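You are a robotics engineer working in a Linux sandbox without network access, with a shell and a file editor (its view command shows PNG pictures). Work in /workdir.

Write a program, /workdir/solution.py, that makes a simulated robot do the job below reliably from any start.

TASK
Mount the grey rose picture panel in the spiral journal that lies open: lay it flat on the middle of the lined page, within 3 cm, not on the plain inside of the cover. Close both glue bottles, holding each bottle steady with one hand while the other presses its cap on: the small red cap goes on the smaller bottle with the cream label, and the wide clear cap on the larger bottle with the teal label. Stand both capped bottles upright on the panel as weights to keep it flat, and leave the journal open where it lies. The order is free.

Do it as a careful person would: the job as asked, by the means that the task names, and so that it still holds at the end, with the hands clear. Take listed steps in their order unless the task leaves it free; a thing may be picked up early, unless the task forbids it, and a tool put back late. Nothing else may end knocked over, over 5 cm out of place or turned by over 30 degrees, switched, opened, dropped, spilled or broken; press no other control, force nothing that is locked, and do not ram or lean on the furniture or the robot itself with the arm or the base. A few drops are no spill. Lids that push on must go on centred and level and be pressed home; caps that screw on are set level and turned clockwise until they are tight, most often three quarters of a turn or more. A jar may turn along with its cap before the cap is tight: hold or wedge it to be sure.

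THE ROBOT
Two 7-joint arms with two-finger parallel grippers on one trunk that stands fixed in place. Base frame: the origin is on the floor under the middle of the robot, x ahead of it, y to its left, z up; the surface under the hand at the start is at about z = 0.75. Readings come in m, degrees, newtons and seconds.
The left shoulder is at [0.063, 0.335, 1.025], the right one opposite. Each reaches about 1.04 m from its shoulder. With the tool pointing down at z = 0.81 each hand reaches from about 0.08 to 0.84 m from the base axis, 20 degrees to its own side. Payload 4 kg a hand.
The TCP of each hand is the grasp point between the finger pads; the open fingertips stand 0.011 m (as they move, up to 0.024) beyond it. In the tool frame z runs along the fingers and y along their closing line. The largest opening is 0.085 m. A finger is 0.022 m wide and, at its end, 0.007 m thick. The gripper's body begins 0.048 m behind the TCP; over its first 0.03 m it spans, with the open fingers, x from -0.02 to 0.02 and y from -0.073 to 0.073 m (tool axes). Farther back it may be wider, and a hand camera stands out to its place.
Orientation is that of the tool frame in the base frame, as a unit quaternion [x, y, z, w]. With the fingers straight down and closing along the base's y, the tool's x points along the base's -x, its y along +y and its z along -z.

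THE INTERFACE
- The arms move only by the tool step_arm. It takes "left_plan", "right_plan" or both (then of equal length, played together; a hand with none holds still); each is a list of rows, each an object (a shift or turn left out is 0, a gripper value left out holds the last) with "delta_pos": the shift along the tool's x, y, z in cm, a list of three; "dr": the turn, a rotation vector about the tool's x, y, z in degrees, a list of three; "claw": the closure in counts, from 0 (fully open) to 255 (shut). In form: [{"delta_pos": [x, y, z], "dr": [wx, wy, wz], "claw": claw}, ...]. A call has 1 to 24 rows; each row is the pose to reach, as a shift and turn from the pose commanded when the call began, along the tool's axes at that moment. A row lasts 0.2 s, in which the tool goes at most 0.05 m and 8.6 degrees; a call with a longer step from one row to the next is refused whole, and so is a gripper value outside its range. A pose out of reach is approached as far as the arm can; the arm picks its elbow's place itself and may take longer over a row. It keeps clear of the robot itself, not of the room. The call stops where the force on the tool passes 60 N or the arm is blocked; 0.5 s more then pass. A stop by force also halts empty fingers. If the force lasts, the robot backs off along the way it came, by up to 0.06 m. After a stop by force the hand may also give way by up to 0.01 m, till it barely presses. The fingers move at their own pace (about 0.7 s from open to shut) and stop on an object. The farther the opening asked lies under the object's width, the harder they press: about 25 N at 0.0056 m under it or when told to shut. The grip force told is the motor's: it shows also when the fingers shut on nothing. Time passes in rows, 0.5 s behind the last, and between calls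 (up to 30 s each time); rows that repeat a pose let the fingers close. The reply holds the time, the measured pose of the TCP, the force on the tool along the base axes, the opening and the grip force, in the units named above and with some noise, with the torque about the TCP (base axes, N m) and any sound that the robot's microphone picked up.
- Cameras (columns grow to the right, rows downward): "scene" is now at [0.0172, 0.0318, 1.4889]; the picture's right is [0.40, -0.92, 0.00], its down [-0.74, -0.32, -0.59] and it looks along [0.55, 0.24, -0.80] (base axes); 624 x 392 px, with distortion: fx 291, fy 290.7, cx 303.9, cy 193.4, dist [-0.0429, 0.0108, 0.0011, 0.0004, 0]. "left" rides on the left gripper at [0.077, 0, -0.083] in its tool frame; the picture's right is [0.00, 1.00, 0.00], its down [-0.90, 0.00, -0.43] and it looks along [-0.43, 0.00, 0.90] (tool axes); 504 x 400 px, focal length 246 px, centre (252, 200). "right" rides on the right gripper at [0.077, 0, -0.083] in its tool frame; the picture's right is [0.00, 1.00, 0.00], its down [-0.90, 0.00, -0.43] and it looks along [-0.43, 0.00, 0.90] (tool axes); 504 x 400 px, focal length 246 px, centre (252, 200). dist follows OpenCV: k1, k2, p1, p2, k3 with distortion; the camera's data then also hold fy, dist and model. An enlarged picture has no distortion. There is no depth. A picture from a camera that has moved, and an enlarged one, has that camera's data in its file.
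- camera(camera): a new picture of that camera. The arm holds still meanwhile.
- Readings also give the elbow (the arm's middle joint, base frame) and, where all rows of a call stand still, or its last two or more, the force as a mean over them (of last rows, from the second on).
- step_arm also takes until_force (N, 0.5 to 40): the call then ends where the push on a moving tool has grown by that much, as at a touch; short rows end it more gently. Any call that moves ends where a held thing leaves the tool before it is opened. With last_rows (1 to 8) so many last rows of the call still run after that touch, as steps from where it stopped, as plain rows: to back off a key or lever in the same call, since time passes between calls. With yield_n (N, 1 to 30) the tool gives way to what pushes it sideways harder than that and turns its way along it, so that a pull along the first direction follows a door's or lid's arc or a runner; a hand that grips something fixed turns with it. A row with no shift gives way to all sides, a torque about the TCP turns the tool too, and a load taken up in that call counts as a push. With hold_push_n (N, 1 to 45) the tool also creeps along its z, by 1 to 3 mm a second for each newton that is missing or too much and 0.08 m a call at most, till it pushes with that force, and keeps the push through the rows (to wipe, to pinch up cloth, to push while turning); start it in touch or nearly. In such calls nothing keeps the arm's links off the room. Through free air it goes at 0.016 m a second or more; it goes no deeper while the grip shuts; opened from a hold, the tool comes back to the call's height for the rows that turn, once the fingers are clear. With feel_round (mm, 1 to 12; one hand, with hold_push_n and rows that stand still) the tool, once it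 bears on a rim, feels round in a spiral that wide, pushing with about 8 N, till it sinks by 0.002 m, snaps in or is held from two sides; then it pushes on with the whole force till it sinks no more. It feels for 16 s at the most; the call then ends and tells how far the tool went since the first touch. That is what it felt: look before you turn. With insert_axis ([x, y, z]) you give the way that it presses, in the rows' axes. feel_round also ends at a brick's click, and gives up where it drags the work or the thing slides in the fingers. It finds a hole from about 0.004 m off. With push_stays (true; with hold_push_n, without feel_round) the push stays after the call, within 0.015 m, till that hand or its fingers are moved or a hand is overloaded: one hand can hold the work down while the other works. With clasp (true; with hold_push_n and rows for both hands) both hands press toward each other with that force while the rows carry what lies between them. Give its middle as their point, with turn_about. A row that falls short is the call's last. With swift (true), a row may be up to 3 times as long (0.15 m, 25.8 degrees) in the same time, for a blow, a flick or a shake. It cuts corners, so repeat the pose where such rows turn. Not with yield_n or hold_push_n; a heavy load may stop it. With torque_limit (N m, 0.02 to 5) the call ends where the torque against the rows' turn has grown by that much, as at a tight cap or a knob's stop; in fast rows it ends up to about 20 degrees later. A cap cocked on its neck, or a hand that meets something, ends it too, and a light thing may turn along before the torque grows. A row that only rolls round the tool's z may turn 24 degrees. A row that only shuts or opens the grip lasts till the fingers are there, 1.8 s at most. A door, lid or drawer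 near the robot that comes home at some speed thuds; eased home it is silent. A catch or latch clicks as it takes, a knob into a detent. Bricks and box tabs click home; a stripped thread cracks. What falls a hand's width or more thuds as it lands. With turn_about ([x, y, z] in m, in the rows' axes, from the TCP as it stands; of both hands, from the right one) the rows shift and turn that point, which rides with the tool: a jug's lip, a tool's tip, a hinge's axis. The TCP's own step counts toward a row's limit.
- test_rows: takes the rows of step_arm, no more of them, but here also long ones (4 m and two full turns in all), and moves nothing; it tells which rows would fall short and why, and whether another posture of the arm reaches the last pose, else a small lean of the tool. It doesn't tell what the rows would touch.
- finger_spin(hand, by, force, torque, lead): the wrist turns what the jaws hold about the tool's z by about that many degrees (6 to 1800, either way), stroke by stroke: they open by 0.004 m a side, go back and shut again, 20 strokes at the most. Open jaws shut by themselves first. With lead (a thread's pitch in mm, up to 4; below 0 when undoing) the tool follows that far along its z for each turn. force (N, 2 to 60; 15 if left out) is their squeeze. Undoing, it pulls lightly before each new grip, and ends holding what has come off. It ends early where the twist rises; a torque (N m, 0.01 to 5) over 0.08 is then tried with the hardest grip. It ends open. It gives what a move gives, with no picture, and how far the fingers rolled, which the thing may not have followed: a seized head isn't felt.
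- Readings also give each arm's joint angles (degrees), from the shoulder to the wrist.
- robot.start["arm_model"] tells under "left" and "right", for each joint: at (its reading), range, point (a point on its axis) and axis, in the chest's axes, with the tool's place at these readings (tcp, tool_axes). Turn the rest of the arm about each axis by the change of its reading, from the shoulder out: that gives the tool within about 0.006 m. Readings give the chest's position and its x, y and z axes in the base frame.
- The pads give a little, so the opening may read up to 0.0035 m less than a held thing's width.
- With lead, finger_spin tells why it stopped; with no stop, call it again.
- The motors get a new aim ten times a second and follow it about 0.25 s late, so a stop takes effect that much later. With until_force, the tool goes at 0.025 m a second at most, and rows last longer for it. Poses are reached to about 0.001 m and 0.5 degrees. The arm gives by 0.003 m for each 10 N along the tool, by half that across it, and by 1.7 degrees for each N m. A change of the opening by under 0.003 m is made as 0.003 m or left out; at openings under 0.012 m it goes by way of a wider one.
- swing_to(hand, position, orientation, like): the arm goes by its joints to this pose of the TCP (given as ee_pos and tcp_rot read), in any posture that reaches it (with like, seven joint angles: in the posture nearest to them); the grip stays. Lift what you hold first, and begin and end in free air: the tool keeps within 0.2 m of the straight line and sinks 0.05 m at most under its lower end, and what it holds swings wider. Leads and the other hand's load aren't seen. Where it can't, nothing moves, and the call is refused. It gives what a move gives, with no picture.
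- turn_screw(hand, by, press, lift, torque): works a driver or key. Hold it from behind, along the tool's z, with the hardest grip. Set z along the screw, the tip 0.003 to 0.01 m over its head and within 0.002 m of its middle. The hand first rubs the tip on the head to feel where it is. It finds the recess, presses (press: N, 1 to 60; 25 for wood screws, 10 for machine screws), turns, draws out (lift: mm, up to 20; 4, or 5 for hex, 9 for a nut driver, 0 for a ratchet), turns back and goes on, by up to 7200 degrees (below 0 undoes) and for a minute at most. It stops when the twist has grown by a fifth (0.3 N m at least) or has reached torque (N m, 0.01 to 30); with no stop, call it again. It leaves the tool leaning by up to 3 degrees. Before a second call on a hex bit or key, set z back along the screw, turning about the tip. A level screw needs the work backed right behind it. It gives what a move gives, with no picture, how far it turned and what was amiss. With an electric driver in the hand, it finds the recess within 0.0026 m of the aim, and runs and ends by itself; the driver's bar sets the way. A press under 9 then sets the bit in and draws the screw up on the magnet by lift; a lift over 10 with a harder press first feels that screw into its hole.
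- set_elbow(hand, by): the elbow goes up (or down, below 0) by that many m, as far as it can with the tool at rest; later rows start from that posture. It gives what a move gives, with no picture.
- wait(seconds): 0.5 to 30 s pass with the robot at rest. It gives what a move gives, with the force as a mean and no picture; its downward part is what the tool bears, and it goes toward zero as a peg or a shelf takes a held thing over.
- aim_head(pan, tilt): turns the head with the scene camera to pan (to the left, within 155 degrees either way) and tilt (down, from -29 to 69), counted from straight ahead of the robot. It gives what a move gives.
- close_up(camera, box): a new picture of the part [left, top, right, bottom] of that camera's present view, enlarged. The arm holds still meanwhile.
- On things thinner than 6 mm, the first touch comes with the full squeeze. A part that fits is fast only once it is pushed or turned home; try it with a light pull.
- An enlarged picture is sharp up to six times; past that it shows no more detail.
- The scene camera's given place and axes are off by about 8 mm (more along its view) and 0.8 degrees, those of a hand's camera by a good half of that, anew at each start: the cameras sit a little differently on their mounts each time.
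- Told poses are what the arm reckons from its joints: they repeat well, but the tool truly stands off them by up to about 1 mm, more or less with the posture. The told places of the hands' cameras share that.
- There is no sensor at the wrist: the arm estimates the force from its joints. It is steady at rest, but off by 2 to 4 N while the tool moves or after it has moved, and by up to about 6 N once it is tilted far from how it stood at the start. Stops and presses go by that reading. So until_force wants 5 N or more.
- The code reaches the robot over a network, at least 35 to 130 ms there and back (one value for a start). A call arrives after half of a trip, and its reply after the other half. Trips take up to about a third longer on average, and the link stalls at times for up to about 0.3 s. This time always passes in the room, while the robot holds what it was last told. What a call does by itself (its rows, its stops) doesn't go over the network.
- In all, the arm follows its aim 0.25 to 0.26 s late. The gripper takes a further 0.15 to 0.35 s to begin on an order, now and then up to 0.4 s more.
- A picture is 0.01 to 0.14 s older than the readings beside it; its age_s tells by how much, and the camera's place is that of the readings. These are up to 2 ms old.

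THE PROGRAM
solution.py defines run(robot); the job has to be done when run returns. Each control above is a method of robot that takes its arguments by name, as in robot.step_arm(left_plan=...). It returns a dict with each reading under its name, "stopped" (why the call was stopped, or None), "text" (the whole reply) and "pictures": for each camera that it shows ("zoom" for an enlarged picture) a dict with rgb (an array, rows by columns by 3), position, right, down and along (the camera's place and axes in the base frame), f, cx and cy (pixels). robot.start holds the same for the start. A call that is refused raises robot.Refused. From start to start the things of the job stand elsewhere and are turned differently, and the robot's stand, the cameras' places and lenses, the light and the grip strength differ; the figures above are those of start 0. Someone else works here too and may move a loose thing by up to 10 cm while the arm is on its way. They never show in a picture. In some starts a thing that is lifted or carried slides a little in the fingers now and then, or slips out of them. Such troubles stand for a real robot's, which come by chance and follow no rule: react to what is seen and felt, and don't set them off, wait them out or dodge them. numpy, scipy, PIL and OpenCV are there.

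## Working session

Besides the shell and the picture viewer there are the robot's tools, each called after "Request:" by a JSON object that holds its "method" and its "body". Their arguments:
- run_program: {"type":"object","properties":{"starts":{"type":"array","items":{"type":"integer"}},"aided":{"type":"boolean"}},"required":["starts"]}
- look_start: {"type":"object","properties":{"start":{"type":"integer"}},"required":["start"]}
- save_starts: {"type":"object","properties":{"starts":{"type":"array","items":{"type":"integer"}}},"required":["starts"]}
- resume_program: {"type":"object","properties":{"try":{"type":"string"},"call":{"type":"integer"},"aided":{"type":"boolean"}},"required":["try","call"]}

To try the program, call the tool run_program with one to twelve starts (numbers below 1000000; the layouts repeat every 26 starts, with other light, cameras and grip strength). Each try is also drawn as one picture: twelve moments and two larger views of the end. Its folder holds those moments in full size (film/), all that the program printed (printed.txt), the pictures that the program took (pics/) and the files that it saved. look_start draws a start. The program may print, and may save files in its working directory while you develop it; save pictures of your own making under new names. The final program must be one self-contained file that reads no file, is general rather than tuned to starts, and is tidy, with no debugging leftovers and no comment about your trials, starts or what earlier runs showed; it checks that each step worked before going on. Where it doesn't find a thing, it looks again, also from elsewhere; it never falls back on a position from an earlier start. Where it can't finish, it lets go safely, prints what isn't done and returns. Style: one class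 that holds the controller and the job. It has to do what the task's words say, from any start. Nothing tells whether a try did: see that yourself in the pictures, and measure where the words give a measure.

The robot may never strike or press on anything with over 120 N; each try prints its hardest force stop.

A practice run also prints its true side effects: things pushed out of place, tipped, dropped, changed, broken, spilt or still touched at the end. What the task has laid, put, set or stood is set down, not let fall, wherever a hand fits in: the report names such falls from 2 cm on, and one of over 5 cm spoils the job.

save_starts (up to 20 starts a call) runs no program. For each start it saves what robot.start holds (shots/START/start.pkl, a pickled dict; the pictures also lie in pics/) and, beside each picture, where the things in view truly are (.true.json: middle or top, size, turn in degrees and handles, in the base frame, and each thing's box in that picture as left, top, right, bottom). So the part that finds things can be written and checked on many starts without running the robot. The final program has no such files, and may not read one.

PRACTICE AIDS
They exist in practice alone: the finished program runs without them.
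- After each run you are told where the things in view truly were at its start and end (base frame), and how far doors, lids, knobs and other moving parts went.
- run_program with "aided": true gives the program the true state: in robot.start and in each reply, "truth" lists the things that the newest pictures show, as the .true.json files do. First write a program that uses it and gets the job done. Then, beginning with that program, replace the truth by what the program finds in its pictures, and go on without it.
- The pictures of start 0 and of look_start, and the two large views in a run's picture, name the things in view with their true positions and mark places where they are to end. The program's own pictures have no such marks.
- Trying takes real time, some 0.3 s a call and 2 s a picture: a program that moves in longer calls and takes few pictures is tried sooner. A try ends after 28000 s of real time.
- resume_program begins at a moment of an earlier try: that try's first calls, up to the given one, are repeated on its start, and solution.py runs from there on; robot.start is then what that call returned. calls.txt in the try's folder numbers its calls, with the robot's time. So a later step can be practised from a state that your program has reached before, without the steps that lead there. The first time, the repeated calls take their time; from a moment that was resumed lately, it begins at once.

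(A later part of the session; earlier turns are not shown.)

```bash
cd /workdir && wc -l src/*.py && cat src/d_job.py
```

```text
   77 src/a_head.py
  329 src/b_geo.py
  517 src/c_see.py
  657 src/d_job.py
 1580 total

    def find(self, name, views, near=None):
        if name == 'panel':
            return self.find_panel(views, self.page[0], PAGE) or self.find_panel(views, near)
        if name in CAP_OF:
            on_journal = name in self.capped and self.find_on_journal(views, name)
            return on_journal or self.find_bottle(views, name, near)
        return self.find_clear_cap(views, near) if name == 'clear cap' else self.find_red_cap(views, near)

    def find_room(self, views):
        """Finds the desk's edges and the lamp."""
        middle = np.array([0.5, -0.1, TABLE])
        front, right = (self.find_edge(views, middle, -way, length) for way, length in zip(np.eye(3), (0.5, 0.34)))
        self.lamp = self.find_lamp(views)
        if front and right:
            self.desk = middle[:2] - [front, right - 0.003]

    def follow_page(self, views):
        """Finds the lined page anew; a panel that lies on it has gone along with it."""
        page = self.find_page(views)
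        if page and self.panel_laid():
            self.things['panel'] = self.chain(page, self.chain(self.inverse(self.page), self.things['panel']))
        self.page = page or self.page

    def look_from(self, poses):
        """A picture from each hand at its pose, or from as near to it as the hand gets."""
        with self.attempt():
            self.move_hands(poses)
        return [self.look(hand) for hand in poses]

    def journal_views(self):
        """Slanting views of the journal from both sides, which show the labels and caps of bottles on it."""
        turns = {'left': self.tool(-50, 45), 'right': self.tool(80, 50)}
        views = self.look_from({hand: (self.page[0] + 0.25 * UP - 0.35 * turn[:, 2] * [1, 1, 0], turn)
                                for hand, turn in turns.items()})
        self.hands_home()
        return views

    def survey(self):
        """Looks over the desk with both hands' cameras, also from elsewhere, until all things are found."""
        self.hands_home()
        views, found = self.journal_views() if self.capped else [], {}
        wanted = [*CAP_OF] + [cap for name, cap in CAP_OF.items() if name not in self.capped]
        for sweep in SWEEPS:
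            for place in sweep:
                views += self.look_from({hand: self.lookout(hand, place) for hand in SIDE})
            self.checkpoint('survey', views)
            if self.desk is None:
                self.find_room(views)
            self.follow_page(views)
            if self.desk is None or self.page is None:
                continue
            for name in wanted:
                found[name] = found.get(name) or self.find(name, views)
            found['panel'] = self.things['panel'] if self.weighted else found.get('panel') or self.find('panel', views)
            if all(found.values()):
                break
        for name in [name for name, pose in found.items() if not pose and name in (*CAP_OF, 'clear cap')]:
            found[name] = self.find_toppled(views, name)
        if found.get('red cap') and not self.upright(found['red cap']):
            found['red cap'] = self.closer_red_cap(found['red cap'])
        self.move_hands({hand: self.lookout(hand, HOME) for hand in SIDE})
        self.hands_home()
        if not found:
            raise Trouble('the journal or the edges of the desk were not found')
        self.unseen = {name: pose for name, pose in {**self.unseen, **self.things}.items()
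                       if name in CAP_OF and not found[name]}
        self.things = {name: pose for name, pose in found.items() if pose}
        self.map_desk(views)
        self.note('survey', self.page[0], *[v for name, pose in self.things.items() for v in (name, pose[0])])

    def look_again(self, hand, name):
        """Finds a thing anew from where a hand is, and returns its pose."""
        was = self.things[name]
        pose = None
        if name != 'panel':
            top = self.profile(name)[0][-1]
            view = self.look(hand, was[0] + top / 2 * was[1][:, 2], top + 0.03)
            self.checkpoint('again', [view])
            pose, share = self.fit_round([view], name, was, 0.005, (0.006, 0.003, 0.0015))
            self.note('again', name, 1000 * (pose[0] - was[0]), share)
            pose = pose if share > 0.45 else None
        pose = pose or self.find(name, [self.look(hand)], was[0])
        if pose is None:
            raise Trouble(f'the {name} is not where it was')
        self.things[name] = pose
        return pose

    # ------------------------------------------------------------------ taking and setting down

    def best_grasp(self, hand, name, grasps, but=()):
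        """Of (pose, cost) pairs, the one in reach with the best mix of room and cost, and its room."""
        obstacles, best = self.obstacles(hand, (name, *but)), (-np.inf, None, -np.inf)
        for grasp, cost in sorted(grasps, key=lambda pair: pair[1]):
            if 0.03 - cost < best[0]:
                break
            poses = [self.backed(grasp, by) for by in (0, 0.03, 0.06, 0.1)]
            if self.in_reach(hand, poses[0]) and self.in_reach(hand, poses[-1]):
                room = self.apart(self.swept(hand, poses, OPENING[name]), obstacles).min()
                best = max(best, (min(room, 0.03) - cost, grasp, room), key=lambda entry: entry[0])
        return best[1:]

    def holding(self, name, foot, bearing):
        """The pose in which the right hand holds an upright bottle by its body."""
        turn = self.tool(bearing, 70)
        return foot + HOLD_HEIGHT[name] * UP - 0.003 * turn[:, 2], turn

    def bottle_grasp(self, name, bearings=ANY_BEARING):
        grasps = [(self.holding(name, self.things[name][0], bearing), 0.0002 * abs(bearing - 60)) for bearing in bearings]
        return self.best_grasp('right', name, grasps)

    def toppled_grasp(self, name):
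        """The grasp from above on a lying bottle that becomes the usual one when the bottle is turned upright."""
        foot, axis = self.things[name][0], self.things[name][1][:, 2]
        tips = np.r_[(foot + (HOLD_HEIGHT[name] - 0.007) * axis)[:2], TABLE + 0.008]
        grasp = self.backed((tips, self.tool(self.bearing(axis), -20)), self.fingertip(LEAST_GAP[name]))
        return self.best_grasp('right', name, [(grasp, 0)])

    def lying_grasp(self, cap, turn):
        """The fingertips just over the desk on both sides of a lying cap, and how deep it would sit between them."""
        mouth, axis = self.things[cap][0], self.things[cap][1][:, 2]
        radius, grip = self.profile(cap)[1][0], mouth + 0.008 * axis
        middle = grip + 0.007 * np.sign(axis @ turn[:, 0]) * turn[:, 0]
        lowest = middle[2] - 0.011 * abs(turn[2, 0]) - (radius + 0.009) * abs(turn[2, 1])
        depth = (lowest - mouth[2] + radius) / -turn[2, 2]
        return (middle + (depth - self.fingertip(2 * radius)) * turn[:, 2] + 0.004 * UP, turn), depth

    def cap_grasp(self, cap, but=()):
        """A grasp from above that leaves the cap's mouth free: a standing cap by its top, a lying one across."""
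        mouth, axis = self.things[cap][0], self.things[cap][1][:, 2]
        grasps = []
        if axis[2] > 0.9:
            above = mouth + (self.fingertip(0) + self.profile(cap)[0][-1] - 0.016) * UP
            grasps = [((above, self.tool(bearing)), 0.0001 * abs(bearing - 45)) for bearing in range(-120, 150, 15)]
        elif -160 < self.bearing(axis) < 30:
            for roll in range(-12, 13, 2):
                turn = self.tool(self.bearing(axis), 2 + np.degrees(np.arcsin(axis[2])))
                grasp, depth = self.lying_grasp(cap, self.turned(self.unit(axis * [1, 1, 0]), roll) @ turn)
                grasps += [(grasp, -depth)] if depth > 0.004 else []
        return self.best_grasp('left', cap, grasps, but)

    def shifting_grasp(self, cap, but=()):
        """Any grasp on a lying cap, with the hand leaning and askew as far as reach and room demand."""
        axis, grasps = self.things[cap][1][:, 2], []
        for facing, skew, lean, roll in product((1, -1), range(-20, 21, 10), range(-20, 51, 10), range(-20, 21, 4)):
            bearing = self.bearing(facing * axis) + skew
            turn = self.turned(self.turned(UP, bearing)[:, 0], roll) @ self.tool(bearing, lean)
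            grasp, depth = self.lying_grasp(cap, turn)
            if depth > 0.0015 and abs(bearing) < 130:
                grasps.append((grasp, 0.0002 * abs(skew) - 4 * min(depth, 0.006)))
        return self.best_grasp('left', cap, grasps, but)

    def reach_for(self, hand, name, choose):
        """Brings the open fingers round a thing, looking again on the way in case it has been moved."""
        self.set_gap(hand, OPENING[name])
        for _ in range(3):
            grasp, room = choose(name)
            if room < 0.003:
                raise Trouble(f'no room or reach to take the {name}')
            self.travel(hand, self.backed(grasp, 0.1))
            for back in (0.04, 0.0):
                was, now = self.things[name], self.look_again(hand, name)
                if np.linalg.norm(now[0] - was[0]) > 0.012 or now[1][:, 2] @ was[1][:, 2] < 0.96:
                    break
                angle = 0 if self.upright(now) else self.bearing(now[1][:, 2]) - self.bearing(was[1][:, 2])
                grasp = self.chain((now[0], self.turned(UP, angle)), (grasp[0] - was[0], grasp[1]))
                self.move(hand, self.backed(grasp, back), 0.015)
            else:
                return
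            self.move(hand, self.backed(grasp, 0.1))
        raise Trouble(f'the {name} keeps changing its place')

    def grip(self, hand, name):
        self.set_gap(hand, 0)
        self.held[hand] = (name, self.chain(self.inverse(self.pose(hand)), self.things.pop(name)))
        self.taken[hand] = self.pose(hand)
        self.note('grip', name, self.gap(hand) * 1000, 1000 * self.held[hand][1][0])
        if self.lost(hand):
            raise Trouble(f'the {name} is not in the fingers')

    def in_hand(self, hand):
        return self.chain(self.pose(hand), self.held[hand][1])

    def release(self, hand):
        """Opens the fingers, gently at first, and draws them back."""
        name = self.held[hand][0]
        self.things[name] = self.in_hand(hand)
        del self.held[hand]
        self.set_gap(hand, self.gap(hand) + 0.012)
        self.move(hand, self.backed(self.pose(hand), 0.07), 0.015)

    def take_bottle(self, name):
        grasp, room = self.bottle_grasp(name)
        if grasp and room < 0.008:
            self.make_room(self.swept('right', [grasp, self.backed(grasp, 0.1)]), name)
        self.grip_bottle(name)

    def grip_bottle(self, name, bearings=ANY_BEARING):
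        if self.pose('right')[1][2, 2] < -0.5:
            self.swing('right', (np.array([0.62, -0.1, 1.03]), self.tool(45, 70)), 'level')
        self.reach_for('right', name, lambda _: self.bottle_grasp(name, bearings))
        self.grip('right', name)

    def set_bottle(self, foot, bearing, height):
        """Brings the lifted bottle upright to a height over a place, and sets it down there."""
        name = self.held['right'][0]
        self.travel('right', self.raised(self.holding(name, foot, bearing), height), low=True)
        self.touch('right', height, 7)
        self.note('down', name, 1000 * (self.in_hand('right')[0] - foot))
        self.release('right')
        self.things[name] = (foot, np.eye(3))

    def carry_bottle(self, foot, bearing):
        """Carries the held bottle to a place, just high enough to clear things even if it slides."""
        level = self.in_hand('right')[0][2]
        lift = max(foot[2], level, TABLE + 0.008) + 0.031
        self.move('right', self.raised(self.pose('right'), lift - level), 0.01)
        self.set_bottle(foot, bearing, lift - foot[2])

    def stand_up(self, name):
        """Takes a toppled bottle from above, turns it upright low over the desk and sets it down."""
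        unwound = self.tool(35, -20)   # from here the wrist can roll half a turn either way
        self.move('right', (self.pose('right')[0], unwound))
        self.reach_for('right', name, self.toppled_grasp)
        self.grip('right', name)
        self.move('right', self.raised(self.pose('right'), HOLD_HEIGHT[name] + 0.01), 0.01)
        self.travel('right', (self.pose('right')[0], unwound), low=True)
        self.set_bottle(*self.parking_place(name), 0.039)

    def free_spots(self, name, ideal):
        """Bare places on the desk for a bottle, the nearest to an ideal one first."""
        spots = self.area(0.004, TABLE)[::4, ::4][self.bare[::4, ::4] > 0.034]
        others = [pose[0] for other, pose in self.things.items() if other != name]
        spots = spots[cdist(spots, others).min(1) > 0.09] if others else spots
        return spots[np.argsort(np.linalg.norm(spots[:, :2] - ideal, axis=1))]

    def can_hold(self, name, foot, bearing, room):
        """Whether the right hand has the reach and the room to set a bottle down and draw back."""
        poses = [self.backed(self.holding(name, foot, bearing), by) for by in (0, 0.05, 0.1)]
        return all(self.in_reach('right', pose) for pose in poses) and self.apart(
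            self.placed(self.hand_balls(0.055), poses), self.obstacles('right', (name,))).min() > room

    def parking_place(self, name, wanted=None):
        """A bare spot for the held bottle, out of the way of the wanted balls, and the hand's bearing there."""
        for foot, bearing in product(self.free_spots(name, self.page[0][:2] + [0.27, -0.22]), (60, 40, 80, 20)):
            balls = self.placed(self.thing_balls(name), [(foot, np.eye(3))])
            if (wanted is None or self.apart(balls, wanted)[0] > 0.04) and self.can_hold(name, foot, bearing, 0.02):
                return foot, bearing
        raise Trouble(f'no place to set the {name} down')

    def make_room(self, wanted, but=None):
        """Sets aside any bottle that stands among the balls where a hand or its load has to go."""
        for name in CAP_OF:
            if name == but or name not in self.things or self.on_panel(name):
                continue
            if self.apart(self.placed(self.thing_balls(name), [self.things[name]]), wanted)[0] < 0.012:
                self.note('park', name)
                self.grip_bottle(name)
                self.carry_bottle(*self.parking_place(name, wanted))

    # ------------------------------------------------------------------ the panel

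    def panel_frame(self):
        """The panel's pose, level and with its x away from the robot."""
        centre, turn = self.things['panel']
        return centre, self.turned(UP, (self.bearing(turn[:, 0]) + 90) % 180 - 90)

    def drag_poses(self, goal):
        """The fingertips' way on top of the panel: first to the goal's distance from the robot, then to the right.

        The panel follows their turn only while it slides, so the last stretch is made long enough for that.
< truncated lines 278-364 >
..., grasp, 0.015)
        self.grip(hand, 'panel')
        self.move(hand, self.raised(grasp, 0.03), 0.01)
        self.travel(hand, lifted, low=True)
        self.travel(hand, above, low=True)
        self.move(hand, self.raised(above, -0.028), 0.006)
        del self.held[hand]
        self.set_gap(hand, 0.0168)
        turn = above[1]
        under = turn[:, 1] * -np.sign(turn[2, 1])
        tip = self.page[0] - (PANEL_HALF[1] - 0.013) * toward + 0.004 * UP
        resting = self.backed((tip - 0.016 * under, turn), self.fingertip(0))
        self.move(hand, resting, 0.006)
        self.move(hand, (resting[0] - 0.03 * toward, turn), 0.004)
        self.move(hand, self.raised(self.pose(hand), 0.05), 0.02)

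    def place_panel(self):
        if self.off_journal(self.things['panel'][0]) < 0:
            self.drag_panel('left', (self.page[0] + 0.001 * UP, self.panel_frame()[1]))
        else:
            self.bring_to_edge()
            self.checkpoint('pushed')
            self.lay_panel()

    # ------------------------------------------------------------------ the bottles

    def capping_pose(self, in_hand, mouth, bearing):
        """The left hand's pose with the cap upright, its camera facing the hand that holds the bottle."""
        turn = self.along(UP, in_hand[1][:, 2])
        facing = bearing if turn[2, 2] < -0.7 else bearing - 180
        turn = self.turned(UP, facing - self.bearing(turn @ [1, 0, 1])) @ turn
        return mouth - turn @ in_hand[0], turn

    def capping_bearing(self, name, foot, fetch):
        """The holding hand's bearing with which both hands have room to cap a bottle at a spot, if there is one."""
        cap = CAP_OF[name]
        load = (cap, self.chain(self.inverse(fetch), self.things[cap]))
        for bearing in (55, 40, 70, 85) if self.upright(self.things[cap]) else (70, 60, 80):
            poses = [self.capping_pose(load[1], foot + (SEAT_HEIGHT[name] + by) * UP, bearing) for by in (0, 0.05)]
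            poses.append(self.backed(poses[0], 0.07))
            if not all(self.in_reach('left', pose) for pose in poses) or not self.can_hold(name, foot, bearing, 0.02):
                continue
            capping = self.apart(self.swept('left', poses, 0.03, load), self.obstacles('left', (name, cap, 'right')))
            fetching = self.apart(self.swept('left', [fetch, self.backed(fetch, 0.1)], OPENING[cap]),
                                  self.swept('right', [self.holding(name, foot, bearing)]))
            if min(*capping, *fetching) > 0.025:
                return bearing
        return None

    def bring_to_cap(self, name, fetch):
        """Stands a bottle where it can be capped, unless it is there, and returns the bearing to hold it from."""
        ideal = self.page[0][:2] + ([0.13, -0.27] if self.upright(self.things[CAP_OF[name]]) else [0.21, -0.22])
        foot = self.things[name][0]
        bearing = np.linalg.norm(foot[:2] - ideal) < 0.07 and self.capping_bearing(name, foot, fetch)
        if bearing:
            return bearing
        self.take_bottle(name)
        for foot in self.free_spots(name, ideal):
            bearing = self.capping_bearing(name, foot, fetch)
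            if bearing:
                self.note('station', foot, bearing)
                self.carry_bottle(foot, bearing)
                return bearing
        raise Trouble(f'no place to cap the {name}')

    def take_cap(self, cap, choose):
        self.reach_for('left', cap, choose)
        if not self.upright(self.things[cap]):
            self.set_gap('left', 2 * self.profile(cap)[1][0] + 0.005)
            self.touch('left', 0.004, 5)
        self.grip('left', cap)
        self.move('left', self.raised(self.pose('left'), 0.018), 0.006)

    def room_for_cap(self, cap, choose, but=None):
        """Sets aside the bottles that stand in the way of a grasp on a cap, and returns that grasp."""
        grasp, room = choose(cap, (but,))
        if grasp is None:
            raise Trouble(f'the {cap} is out of reach')
        if room < 0.008:
            self.make_room(self.swept('left', [grasp, self.backed(grasp, 0.1)], OPENING[cap]), but)
        return choose(cap, (but,))[0]

    def shift_cap(self, cap):
        """Moves a lying cap to a bare spot where the fingers can come straight down on it."""
        self.room_for_cap(cap, self.shifting_grasp)
        self.take_cap(cap, self.shifting_grasp)
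        in_hand, radius = self.held['left'][1], self.profile(cap)[1][0]
        forward = self.pose('left')[1][:, 0] * np.sign(in_hand[1][0, 2])
        turn = self.turned(UP, np.clip(-self.bearing(self.turned(UP, 90) @ forward), -80, 80))
        turn = turn @ self.pose('left')[1]
        for spot in self.free_spots(cap, self.page[0][:2] + [0.27, -0.14]):
            goal = (spot + (radius + 0.02) * UP - turn @ in_hand[0], turn)
            room = self.apart(self.swept('left', [goal, self.backed(goal, 0.07)]), self.obstacles('left')).min()
            if room > 0.03 and self.in_reach('left', goal) and self.in_reach('left', (spot + 0.03 * UP, self.tool(0))):
                break
        else:
            raise Trouble(f'no place to lay the {cap}')
        self.travel('left', goal, low=True)
        self.touch('left', 0.02, 5)
        self.release('left')
        axis = self.unit(turn @ [np.sign(in_hand[1][0, 2]), 0, 0] * [1, 1, 0]) + self.things[cap][1][:, 2] * UP
        self.things[cap] = (spot + radius * UP, self.along(self.unit(axis)))
        self.look_again('left', cap)

    def check_red_cap(self):
        """Makes sure that both ends of the held red cap still show where the fingers took it."""
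        origin, turn = self.in_hand('left')
        view = self.look('left', origin + 0.014 * turn[:, 2], 0.07)
        view['rgb'] = view['whole']
        points, normals = self.outline('red cap', turn.T @ (view['eye'] - origin))
        inner, outer = (origin + (points + by * normals) @ turn.T for by in (-0.004, 0.004))
        contrast = self.contrast(view, inner, outer, 'redness')[np.argsort(normals[:, 2])]
        self.note('sight', np.median(contrast[:3]), np.median(contrast[-3:]))
        if not min(np.median(contrast[:3]), np.median(contrast[-3:])) > 0.35:
            raise Trouble('the red cap has shifted in the fingers')

    def press_down(self, name):
        """Presses the held cap down on the held bottle, harder if it does not snap home at once."""
        for push in (14, 24):
            self.move('left', self.raised(self.pose('left'), -0.016), 0.0016, until_force=push)
            self.note('press', 1000 * (self.in_hand('left')[0] - self.in_hand('right')[0]), self.state['left_ft_force'])
            if name in self.closed:
                return

    def put_cap_on(self, name, bearing):
        """Brings the cap over the held bottle's nozzle and presses it down until it snaps home."""
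        def over(height, aside=0.0):
            mouth = self.in_hand('right')[0] + height * UP + aside * self.turned(UP, bearing)[:, 1]
            return self.capping_pose(self.held['left'][1], mouth, bearing)

        seat, top = SEAT_HEIGHT[name], self.profile(name)[0][-1]
        self.travel('left', over(top + 0.02, 0.06), low=True)
        self.move('left', over(top + 0.02), 0.015)
        if name == 'paper bottle' and self.pose('left')[1][2, 2] > -0.7:
            self.check_red_cap()
        self.capped.add(name)
        self.move('left', over(top + 0.001), 0.008)
        self.touch('left', top - seat - 0.004, 5)
        self.note('touch', 1000 * (self.in_hand('left')[0] - self.in_hand('right')[0]))
        if (self.in_hand('left')[0] - self.in_hand('right')[0])[2] > seat + 0.005:
            down = self.pose('left')[1].T @ -UP
            self.call('step_arm', left_plan=[{}] * 4, hold_push_n=12, feel_round=3, insert_axis=down.tolist())
        self.press_down(name)
        if name not in self.closed:
            raise Trouble(f'the cap did not snap onto the {name}')

    def leave_cap(self):
        cap = self.held['left'][0]
        self.release('left')
        del self.things[cap]
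        self.go_home('left')

    def close_bottle(self, name):
        """Caps a bottle on the bare desk; the right hand holds it throughout and afterwards."""
        cap = CAP_OF[name]
        for _ in range(3):
            if not self.upright(self.things[cap]) and self.cap_grasp(cap, CAP_OF)[0] is None:
                self.shift_cap(cap)
        self.go_home('left')
        self.checkpoint('shifted')
        bearing = self.bring_to_cap(name, self.room_for_cap(cap, self.cap_grasp, name))
        self.grip_bottle(name, (bearing, bearing + 5, bearing + 10))
        self.checkpoint('held')
        self.take_cap(cap, self.cap_grasp)
        self.put_cap_on(name, bearing)
        self.leave_cap()
        self.checkpoint('capped')

    def press_again(self, name):
        """Feels for the cap on a bottle where it is in doubt, and presses it home if it is there."""
        cap = CAP_OF[name]
        self.take_bottle(name)
        mouth = self.in_hand('right')[0] + SEAT_HEIGHT[name] * UP
        grasp = (mouth + (self.fingertip(0) + self.profile(cap)[0][-1] - 0.012) * UP,
                 self.tool(self.bearing(self.pose('right')[1][:, 2])))
        self.set_gap('left', OPENING[cap])
        self.travel('left', self.raised(grasp, 0.04))
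        self.move('left', grasp, 0.01)
        self.things[cap] = (mouth, np.eye(3))
        self.capped.discard(name)
        self.grip('left', cap)
        self.capped.add(name)
        self.press_down(name)
        self.closed.add(name)
        self.leave_cap()

    def stand_on_panel(self, name):
        if 'right' not in self.held:
            self.take_bottle(name)
        for room, place, bearing in product((0.012, 0.004), ON_PANEL, (70, 80, 60, 90, 50, 100)):
            foot = self.chain(self.panel_frame(), (np.array([*place, 0]), np.eye(3)))[0]
            if self.can_hold(name, foot, bearing, room):
                break
        else:
            raise Trouble(f'no room for the {name} on the panel')
        self.carry_bottle(foot, bearing)
        self.weighted = True

    # ------------------------------------------------------------------ the job

    def panel_laid(self):
        return 'panel' in self.things and np.linalg.norm(self.page[0] - self.things['panel'][0]) < 0.02

    def on_panel(self, name):
        if name not in self.things or 'panel' not in self.things:
            return False
        offset = self.chain(self.inverse(self.things['panel']), self.things[name])[0]
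        return bool(np.all(np.abs(offset) < [PANEL_HALF[0] - 0.015, PANEL_HALF[1] - 0.015, 0.008]))

    def undone(self):
        """What is left to do, by the latest look."""
        return ([] if self.panel_laid() else ['lay the panel on the lined page']) + [
            task for name in CAP_OF for task, done in ((f'cap the {name}', name in self.closed),
                                                       (f'stand the {name} on the panel', self.on_panel(name)))
            if not done]

    def next_step(self):
        """Does the first part of the job whose things were found."""
        for name in CAP_OF:
            if name in self.things and not self.upright(self.things[name]):
                return self.stand_up(name)
        if 'panel' in self.things and not self.panel_laid():
            return self.place_panel()
        for name, cap in CAP_OF.items():
            if name not in self.things:
                continue
            if name not in self.closed:
                (self.close_bottle if cap in self.things else self.press_again)(name)
            elif self.on_panel(name) or not self.panel_laid():
                continue
            if name in self.closed and self.panel_laid() and not self.on_panel(name):
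                self.stand_on_panel(name)
            return
        raise Trouble('not all things were found')

    def put_back(self, hand):
        """Takes a hand's load back over the place where it last stood.

        A bottle that has slipped through onto its foot is only eased back until it leans no more.
        """
        name, start, now = self.held[hand][0], self.taken[hand], self.pose(hand)
        if name in CAP_OF and self.lost(hand):
            back = (start[0] - now[0]) * [1, 1, 0]
            self.move(hand, (now[0] + min(np.linalg.norm(back), 0.012) * self.unit(back), now[1]), 0.004)
        elif self.span(now, start)[0] > 0.006:
            height = now[0][2] - start[0][2]
            over = 0.06 if hand == 'left' else max(height + 0.005, 0.04)
            self.move(hand, self.raised(now, 0.05 if hand == 'left' else over - height), 0.01)
            self.capped -= {bottle for bottle, cap in CAP_OF.items() if cap == name and not self.lost(hand)}
            self.travel(hand, self.raised(start, over), low=True)

    def put_down(self, hand):
        """Lowers a hand's load; one that has slipped only as far as the first touch."""
        height = self.pose(hand)[0][2] - self.taken[hand][0][2]
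        if self.held[hand][0] == 'panel':
            self.move(hand, self.raised(self.pose(hand), -height), 0.004)
        elif height > 0.003 and self.lost(hand):
            self.move(hand, self.raised(self.pose(hand), -height), 0.004, until_force=8)
        elif height > 0.003:
            self.touch(hand, height, 6)

    def let_go(self):
        """Frees both hands, setting down what they still hold."""
        for hand in [hand for hand in SIDE if hand in self.held]:
            for step in (self.put_back, self.put_down):
                if self.gap(hand) > 0.0005:
                    with self.attempt():
                        step(hand)
            with self.attempt():
                self.release(hand)

    def prepare(self):
        """Calibrates the hands' cameras and rolls the wrists to the middle of their range."""
        pictures = {hand: self.robot.start['pictures'][hand] for hand in SIDE}
        rolls = {hand: -side * self.state[hand + '_joint angles'][6] for hand, side in SIDE.items()}
        for hand in SIDE:
            self.calibrate(hand, pictures[hand])
        self.call('step_arm', **{hand + '_plan': [{'dr': [0, 0, rolls[hand] * row / 8]} for row in range(1, 9)]
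                                 for hand in SIDE})
        for hand in SIDE:
            self.move(hand, self.lookout(hand, HOME))
            if hand not in self.mount and not self.calibrate(hand, self.call('camera', camera=hand)['pictures'][hand]):
                self.mount[hand] = (CAMERA_AT, CAMERA_AXES)

    def run(self):
        self.prepare()
        for _ in range(ROUNDS):
            with self.attempt():
                self.survey()
                if not self.undone():
                    print('The job is done.')
                    return
                self.checkpoint('step')
                self.next_step()
            self.let_go()
        print('Not done:', '; '.join(self.undone()))


def run(robot):
    JournalJob(robot).run()
```

```bash
cd /workdir && cat src/a_head.py src/b_geo.py
```

```text
"""Lays the rose panel on the journal's lined page, caps both glue bottles and stands them on it."""
from contextlib import contextmanager
from itertools import product

import cv2
import numpy as np
from scipy.optimize import least_squares
from scipy.spatial.distance import cdist
from scipy.spatial.transform import Rotation

UP = np.array([0.0, 0.0, 1.0])
TABLE = 0.75
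PAGE = TABLE + 0.016
CLUTTER = TABLE + 0.014           # flat odds and ends on the desk stay below this
CRUISE = TABLE + 0.18             # all but the lamp stays below this
PAGE_HALF = (0.0985, 0.0735)      # along the spiral, and toward it
PANEL_HALF = (0.070, 0.053)

# Round things as (height over the foot or mouth, radius) in mm.
PROFILES = {
    'tacky bottle': [(0, 20), (2, 21.2), (87.5, 21.2), (97.5, 18.3), (103.5, 12), (117.6, 12),
                     (117.7, 3.8), (131, 1.7)],
    'paper bottle': [(0, 16), (2, 17.2), (69, 17.2), (76, 14.5), (81, 9.8), (91.6, 9.8),
                     (91.7, 3.7), (113, 1.2)],
    'clear cap': [(0, 15.3), (16.5, 14.7), (16.6, 8.1), (33.5, 6.9)],
    'red cap': [(0, 6.8), (7, 6.35), (17.5, 4.3), (23.5, 4.45), (28, 3.5)],
}
CAP_OF = {'tacky bottle': 'clear cap', 'paper bottle': 'red cap'}
LEAST_GAP = {'panel': 0.0007, 'tacky bottle': 0.038, 'paper bottle': 0.029, 'clear cap': 0.010, 'red cap': 0.008}
OPENING = {'panel': 0.028, 'tacky bottle': 0.070, 'paper bottle': 0.062, 'clear cap': 0.046, 'red cap': 0.026}
HOLD_HEIGHT = {'tacky bottle': 0.066, 'paper bottle': 0.054}
SEAT_HEIGHT = {'tacky bottle': 0.103, 'paper bottle': 0.0916}   # of the cap's mouth, pressed home
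# A capped bottle's coloured part: the colour, its least tone, and its bottom, top and radius.
MARK = {'tacky bottle': ('teal', 0.07, 0.011, 0.064, 0.021), 'paper bottle': ('redness', 100, 0.092, 0.119, 0.005)}
ANY_BEARING = range(-40, 135, 5)   # in which the right hand may point to hold a bottle
# Places for the bottles on the panel, the best first.
ON_PANEL = [(0.032, 0.019), (-0.032, -0.019), (-0.042, -0.026), (0.042, -0.026), (-0.042, 0.026), (0.042, 0.026)]

# The hand camera's nominal place and axes (right, down, along) in the tool frame.
CAMERA_AT = np.array([0.0769, 0.0, -0.0834])
CAMERA_AXES = np.array([[0, 1, 0], [-0.9026, 0, -0.4304], [-0.4304, 0, 0.9026]]).T
SIDE = {'left': 1, 'right': -1}
SHOULDER = {hand: np.array([0.061, 0.335 * side, 1.025]) for hand, side in SIDE.items()}
UPPER_ARM, FOREARM, WRIST = 0.4208, 0.3143, 0.3095
POSTURES = {'down': [0, 30, 0, 90, 0, 60, 0], 'level': [0, 35, 0, 115, 0, -50, 0]}   # by how the fingers point

# Poses to look at the desk from, as the left hand's x, y and z and the fingers' lean.
HOME = (0.46, 0.40, 1.08, 0)
SWEEPS = [[(0.38, 0.22, 1.09, 0), (0.48, 0.22, 1.09, 18), (0.60, 0.22, 1.09, 32)],
          [(0.62, 0.14, 1.04, 22), (0.46, 0.15, 1.02, 10), (0.55, 0.34, 1.05, 18)]]
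ROUNDS = 16   # of looking and acting; a job without troubles takes four


class Trouble(Exception):
    """A step did not go as it should."""


class JournalJob:
    """Controller and job. A pose is a pair (position, rotation matrix) in the base frame."""

    def __init__(self, robot):
        self.robot = robot
        self.state = robot.start
        self.mount = {}       # hand -> its camera's true pose in the tool frame
        self.lens = {}        # hand -> its camera's focal length, centre and size
        self.things = {}      # name -> pose, for things that stand or lie free
        self.unseen = {}      # name -> last pose, for bottles that the latest look did not show
        self.held = {}        # hand -> (name, pose in the tool frame)
        self.taken = {}       # hand -> its pose when its load last stood on something
        self.capped = set()   # bottles whose cap has been brought over the nozzle
        self.closed = set()   # bottles whose cap is known to be pressed home
        self.weighted = False  # whether a bottle has been stood on the panel
        self.page = None      # pose of the lined page, y toward the spiral
        self.desk = None      # x of its front edge, y of its right edge
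        self.bare = None      # for each cell of the desk, how far the nearest thing is
        self.lamp = None

    # ------------------------------------------------------------------ geometry

    @staticmethod
    def unit(vectors):
        return vectors / np.maximum(np.linalg.norm(vectors, axis=-1, keepdims=True), 1e-12)

    @staticmethod
    def turned(axis, degrees):
        return Rotation.from_rotvec(np.radians(degrees) * np.asarray(axis)).as_matrix()

    @staticmethod
    def bearing(vector):
        return np.degrees(np.arctan2(vector[1], vector[0]))

    @staticmethod
    def tool(bearing, lean=0.0, roll=0.0):
        """Fingers that lean from straight down toward a bearing; at roll 0 the camera is on that side."""
        return Rotation.from_euler('ZYZ', [bearing, 180 - lean, 180 + roll], degrees=True).as_matrix()

    @staticmethod
    def along(axis, source=UP):
        """The least turn that takes one direction to another."""
        return Rotation.align_vectors([axis], [source])[0].as_matrix()

    @staticmethod
    def chain(outer, inner):
        return outer[0] + outer[1] @ inner[0], outer[1] @ inner[1]

    @staticmethod
    def inverse(pose):
        return -pose[1].T @ pose[0], pose[1].T

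    @staticmethod
    def upright(pose):
        return pose[1][2, 2] > 0.9

    @staticmethod
    def raised(pose, by):
        return pose[0] + by * UP, pose[1]

    @staticmethod
    def backed(pose, by):
        """A tool pose drawn back along the fingers."""
        return pose[0] - by * pose[1][:, 2], pose[1]

    @staticmethod
    def span(first, second):
        """The distance and the angle between two poses."""
        return np.linalg.norm(second[0] - first[0]), np.degrees(Rotation.from_matrix(first[1].T @ second[1]).magnitude())

    @staticmethod
    def line(first, second, count):
        """Evenly spaced poses that lead from one pose to another."""
        shares = np.arange(1, count + 1)[:, None] / count
        turns = Rotation.from_rotvec(shares * Rotation.from_matrix(first[1].T @ second[1]).as_rotvec())
        return list(zip(first[0] + shares * (second[0] - first[0]), first[1] @ turns.as_matrix()))

    def count_steps(self, first, second, step):
        distance, angle = self.span(first, second)
        return int(max(distance / step, angle / min(8.0, 400 * step))) + 1

    def path(self, poses, step=0.015):
        """Closely spaced poses along straight lines through the given ones."""
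        return [poses[0]] + [pose for a, b in zip(poses, poses[1:])
                             for pose in self.line(a, b, self.count_steps(a, b, step))]

    @staticmethod
    def fingertip(gap):
        """How far the fingertips stand beyond the TCP at an opening."""
        return np.interp(gap, [0, 0.025, 0.048, 0.066, 0.085], [0.0239, 0.0237, 0.0214, 0.0176, 0.011])

    def profile(self, name):
        """Heights and radii of a round thing, a bottle with its cap once that is on."""
        rings = np.array(PROFILES[name]) / 1000
        if name in self.capped:
            cap = np.array(PROFILES[CAP_OF[name]]) / 1000 + [SEAT_HEIGHT[name], 0]
            rings = np.vstack([rings[rings[:, 0] < cap[0, 0] + 1e-5], cap + [5e-5, 0]])
        return rings.T

    def off_journal(self, points):
        """How far points lie outside the open journal; below 0 over it."""
        local = (points - self.page[0]) @ self.page[1] - [0, PAGE_HALF[1], 0]
        return np.max(np.abs(local[..., :2]) - [PAGE_HALF[0], 2 * PAGE_HALF[1]], -1)

    # ------------------------------------------------------------------ moving

    def call(self, control, **arguments):
        """Calls the robot, keeps its readings, and listens for the cap of the bottle that is held."""
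        reply = getattr(self.robot, control)(**arguments)
        if 'left_ee_pos' in reply:
            self.state = reply
        if 'right' in self.held:
            name, heard = self.held['right'][0], reply.get('heard') or ''
            if 'snap' in heard:
                self.closed.add(name)
            if 'pop' in heard or self.lost('right'):
                self.closed.discard(name)
        return reply

    @contextmanager
    def attempt(self):
        """Runs steps that may fail; their trouble is told, and the job goes on after them."""
        try:
            yield
        except (Trouble, self.robot.Refused) as trouble:
            print('Trouble:', trouble)
            self.debug_trouble()

    def pose(self, hand):
        return np.array(self.state[hand + '_ee_pos']), Rotation.from_quat(self.state[hand + '_tcp_rot']).as_matrix()

    def gap(self, hand):
        return self.state[hand + '_finger_gap']

    def rows(self, hand, poses):
        origin, turn = self.pose(hand)
        return [{'delta_pos': (100 * turn.T @ (position - origin)).tolist(),
                 'dr': Rotation.from_matrix(turn.T @ rotation).as_rotvec(degrees=True).tolist()}
                for position, rotation in poses]

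    def move_hands(self, goals, step=0.04, **options):
        """Moves hands along straight lines. True if the touch that until_force asks for ended it."""
        secure = [hand for hand in self.held if not self.lost(hand)]
        for _ in range(12):
            count = max(self.count_steps(self.pose(hand), goal, step) for hand, goal in goals.items())
            lines = {hand: self.line(self.pose(hand), goal, count)[:20] for hand, goal in goals.items()}
            plans = {hand + '_plan': self.rows(hand, poses) for hand, poses in lines.items()}
            stopped = self.call('step_arm', **plans, **options)['stopped'] or ''
            for hand in filter(self.lost, secure):
                raise Trouble(f'the {self.held[hand][0]} slipped in the fingers')
            if 'until_force' in options and 'as was asked' in stopped:
                return True
            if 'left the tool' in stopped:
                continue
            if stopped:
                raise Trouble(stopped)
            for hand, poses in lines.items():
                distance, angle = self.span(self.pose(hand), poses[-1])
                if distance > 0.02 or angle > 6:
                    raise Trouble(f'the {hand} hand fell short')
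            if count <= 20:
                return False
        raise Trouble('a move did not come to its end')

    def move(self, hand, goal, step=0.04, **options):
        return self.move_hands({hand: goal}, step, **options)

    def touch(self, hand, expected, force=6):
        """Lowers a hand until it bears on something, if it does. An early stop is tried again: the reading may jump."""
        level = self.pose(hand)[0][2] - expected
        goal = self.raised(self.pose(hand), -expected - 0.012)
        for more in (0, 3, 6):
            if not self.move(hand, goal, 0.004, until_force=force + more):
                return False
            if self.pose(hand)[0][2] < level + 0.003:
                break
        return True

    def set_gap(self, hand, gap):
        claw = np.interp(gap, [0, 0.0168, 0.028, 0.035, 0.0484, 0.0656, 0.0853], [255, 205, 170, 150, 110, 60, 0])
        if abs(gap - self.gap(hand)) > 0.002 or gap == 0:
            self.call('step_arm', **{hand + '_plan': [{'claw': int(claw)}]})

    def lost(self, hand):
        """Whether the fingers have closed under the width of what they held."""
        return self.gap(hand) < LEAST_GAP[self.held[hand][0]]

    def lookout(self, hand, place):
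        x, y, z, lean = place
        return np.array([x, SIDE[hand] * y, z]), self.tool(0, lean)

    def swing(self, hand, goal, posture):
        """Goes by the joints from high over the desk's near part to a pose, so that the wrist does not wind up."""
        origin, turn = self.lifted(hand, self.pose(hand), CRUISE + 0.06)
        self.travel(hand, (np.minimum(origin, [0.62, 1, 2]), turn))
        try:
            stopped = self.call('swing_to', hand=hand, position=goal[0].tolist(), like=POSTURES[posture],
                                orientation=Rotation.from_matrix(goal[1]).as_quat().tolist())['stopped']
        except self.robot.Refused:
            return self.travel(hand, goal)
        if stopped:
            raise Trouble(stopped)

    def raise_elbow(self, hand):
        if self.state[hand + '_elbow'][2] < SHOULDER[hand][2] + 0.08:
            self.call('set_elbow', hand=hand, by=0.12)
            self.note('elbow', self.state[hand + '_elbow'], self.state[hand + '_joint angles'])

    def wound(self, hand, posture):
        """How far the arm's joints are from a posture, at most."""
        return np.abs(np.subtract(self.state[hand + '_joint angles'], POSTURES[posture])).max()

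    def go_home(self, hand):
        home = self.lookout(hand, HOME)
        if self.state[hand + '_joint angles'][5] > 40:
            with self.attempt():
                self.travel(hand, home)
        if self.wound(hand, 'down') > 50 or self.span(self.pose(hand), home)[0] > 0.01:
            self.swing(hand, home, 'down')
        self.set_gap(hand, 0.0853)

    def hands_home(self):
        for hand in SIDE:
            self.go_home(hand)

    # ------------------------------------------------------------------ keeping clear

    def hand_balls(self, gap):
        """Balls (x, y, z, radius) in the tool frame that enclose a hand."""
        tip = self.fingertip(gap)
        balls = [(0.077, 0, -0.09, 0.024), (0.055, 0, -0.11, 0.02), (-0.05, 0, -0.095, 0.02)]
        balls += [(0, 0, -0.085 - 0.225 * share, 0.04 + 0.025 * share) for share in np.linspace(0, 1, 7)]
        for side in (-1, 1):
            balls += [(0, side * (gap / 2 + 0.005), tip - back, 0.013) for back in (0.012, 0.034)]
            balls += [(0, side * (gap / 4 + 0.033), -0.042, 0.022), (0, side * 0.046, -0.07, 0.022),
                      (0.055, side * 0.03, -0.165, 0.025)]
        return np.array(balls)

    def thing_balls(self, name):
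        if name == 'panel':
            return np.array([(PANEL_HALF[0] * x, PANEL_HALF[1] * y, 0, 0.002)
                             for x, y in product(np.linspace(-1, 1, 9), np.linspace(-1, 1, 7))])
        heights, radii = self.profile(name)
        return np.array([(0, 0, height, np.interp(height - 0.006, heights, radii) + 0.001)
                         for height in np.linspace(0.01, heights[-1] - 0.005, 10)])

    @staticmethod
    def placed(balls, poses):
        return np.array([np.c_[origin + balls[:, :3] @ turn.T, balls[:, 3]] for origin, turn in poses])

    def swept(self, hand, poses, gap=None, load=None):
        """The balls of a hand and its load at each of the poses."""
        balls = self.hand_balls(self.gap(hand) if gap is None else gap)
        load = load or self.held.get(hand)
        if load:
            balls = np.vstack([balls, self.placed(self.thing_balls(load[0]), [load[1]])[0]])
        return self.placed(balls, poses)

    def obstacles(self, hand, but=()):
        """The balls of all that a hand must keep off: the other hand, the lamp, bottles and caps."""
        balls = [self.swept(other, [self.pose(other)])[0] for other in SIDE if other not in (hand, *but)]
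        balls += [self.placed(self.thing_balls(name), [pose])[0]
                  for name, pose in {**self.unseen, **self.things}.items() if name != 'panel' and name not in but]
        if self.lamp is not None:
            lamp = [(0, 0, -0.085, 0.12), (0, 0, 0.32, 0.115)] + [(0, 0, z, 0.03) for z in np.arange(0, 0.3, 0.03)]
            balls.append(np.array(lamp) + [*self.lamp[:2], TABLE, 0])
        return np.vstack(balls)

    @staticmethod
    def apart(balls, others):
        """The least gap between balls and others, for each pose that the balls were placed at."""
        flat, others = balls.reshape(-1, 4), others.reshape(-1, 4)
        gaps = cdist(flat[:, :3], others[:, :3]) - others[:, 3]
        return (gaps.min(1) - flat[:, 3]).reshape(balls.shape[:-1]).min(-1)

    @staticmethod
    def wrist(hand, pose):
        """From the shoulder to the wrist."""
        return pose[0] - WRIST * pose[1][:, 2] - SHOULDER[hand]

    def in_reach(self, hand, pose):
        """Whether the arm can take a pose, its elbow up, without straining a joint or meeting the trunk."""
        wrist = self.wrist(hand, pose)
        length = np.linalg.norm(wrist)
        if not 0.29 < length < 0.722 or (wrist[0] < 0.15 and wrist[1] * SIDE[hand] < 0.1):
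            return False
        way = wrist / length
        ahead = (UPPER_ARM ** 2 - FOREARM ** 2 + length ** 2) / (2 * length)
        elbow = ahead * way + np.sqrt(UPPER_ARM ** 2 - ahead ** 2) * self.unit(UP - way[2] * way)
        return (wrist - elbow) @ pose[1][:, 2] / FOREARM > np.cos(np.radians(112))

    def lifted(self, hand, pose, level):
        """A pose raised until hand and load are over a level, and drawn in as far as the reach demands."""
        balls = self.swept(hand, [pose])[0]
        pose = self.raised(pose, max(0.0, level - np.min(balls[:, 2] - balls[:, 3])))
        wrist = self.wrist(hand, pose)
        excess = np.hypot(*wrist[:2]) - np.sqrt(max(0.718 ** 2 - wrist[2] ** 2, 0))
        return pose[0] - max(excess, 0) * self.unit(wrist * [1, 1, 0]), pose[1]

    def is_clear(self, hand, way, obstacles):
        """Whether a way keeps its distance; near its ends, as far as the ends themselves do."""
        poses = self.path(way)
        balls = self.swept(hand, poses)
        gaps = self.apart(balls, obstacles)
        points = np.array([pose[0] for pose in poses])
        wanted = np.minimum(*[gaps[end] + 0.12 * np.linalg.norm(points - points[end], axis=1) for end in (0, -1)])
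        own = balls[:, :len(self.hand_balls(0))]
        beside = 0 if self.desk is None else np.maximum(self.desk[1] - own[..., 1], 0)
        floor = np.min(np.hypot(beside, np.maximum(own[..., 2] - CLUTTER, 0)) - own[..., 3], 1)
        stretch = [np.linalg.norm(self.wrist(hand, pose)) for pose in poses]
        return (np.all(gaps > np.minimum(wanted, 0.022) - 0.004)
                and floor.min() > min(floor[0], floor[-1], 0.02) - 0.004
                and min(0.244, stretch[0] - 0.002) < min(stretch) and max(stretch) < max(0.727, stretch[0] + 0.002))

    def ways(self, hand, goal, low):
        """Ways to a pose, the best first: a load stays low where it can, an empty hand goes over the top."""
        start = self.pose(hand)
        if low or np.hypot(*(goal[0] - start[0])[:2]) < 0.04:
            yield [start, goal]
        if low:
            middle = self.line(start, goal, 2)[0]
            centres = [middle, self.line(start, goal, 4)[0], start, goal]
            for radius, centre, twist in product((0, 0.05, 0.1, 0.16), centres, (0, 25, -25, 45)):
                for angle in range(0, 360 if radius else 1, 45):
                    aside = radius * self.turned(UP, angle)[:, 0]
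                    yield [start, (centre[0] + aside, self.turned(UP, twist) @ centre[1]), goal]
        for level, (out, into) in product(CRUISE + np.array([0, 0.05, 0.1]), product((0, 0.06), repeat=2)):
            first, last = self.backed(start, out), self.backed(goal, into)
            yield [start, first, self.lifted(hand, first, level), self.lifted(hand, last, level), last, goal]

    def travel(self, hand, goal, low=False):
        """Takes a hand and its load to a pose by a way that is clear and in reach."""
        obstacles, tested = self.obstacles(hand), 0
        step = 0.04 if hand not in self.held else 0.009 if self.held[hand][0] in CAP_OF else 0.015
        for way in self.ways(hand, goal, low):
            way = way[:1] + [b for a, b in zip(way, way[1:]) if self.count_steps(a, b, 0.003) > 1]
            if len(way) == 1:
                return
            if tested < 12 and self.is_clear(hand, way, obstacles):
                tested += 1
                verdict = self.call('test_rows', **{hand + '_plan': self.rows(hand, way[1:])})['text']
                self.note('way', hand, len(way), *([verdict[:200]] if 'fall short' in verdict else []))
                if 'fall short' not in verdict:
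                    for pose in way[1:]:
                        self.move(hand, pose, step)
                        self.raise_elbow(hand)
                    return
        raise Trouble(f'no clear way for the {hand} hand')
```

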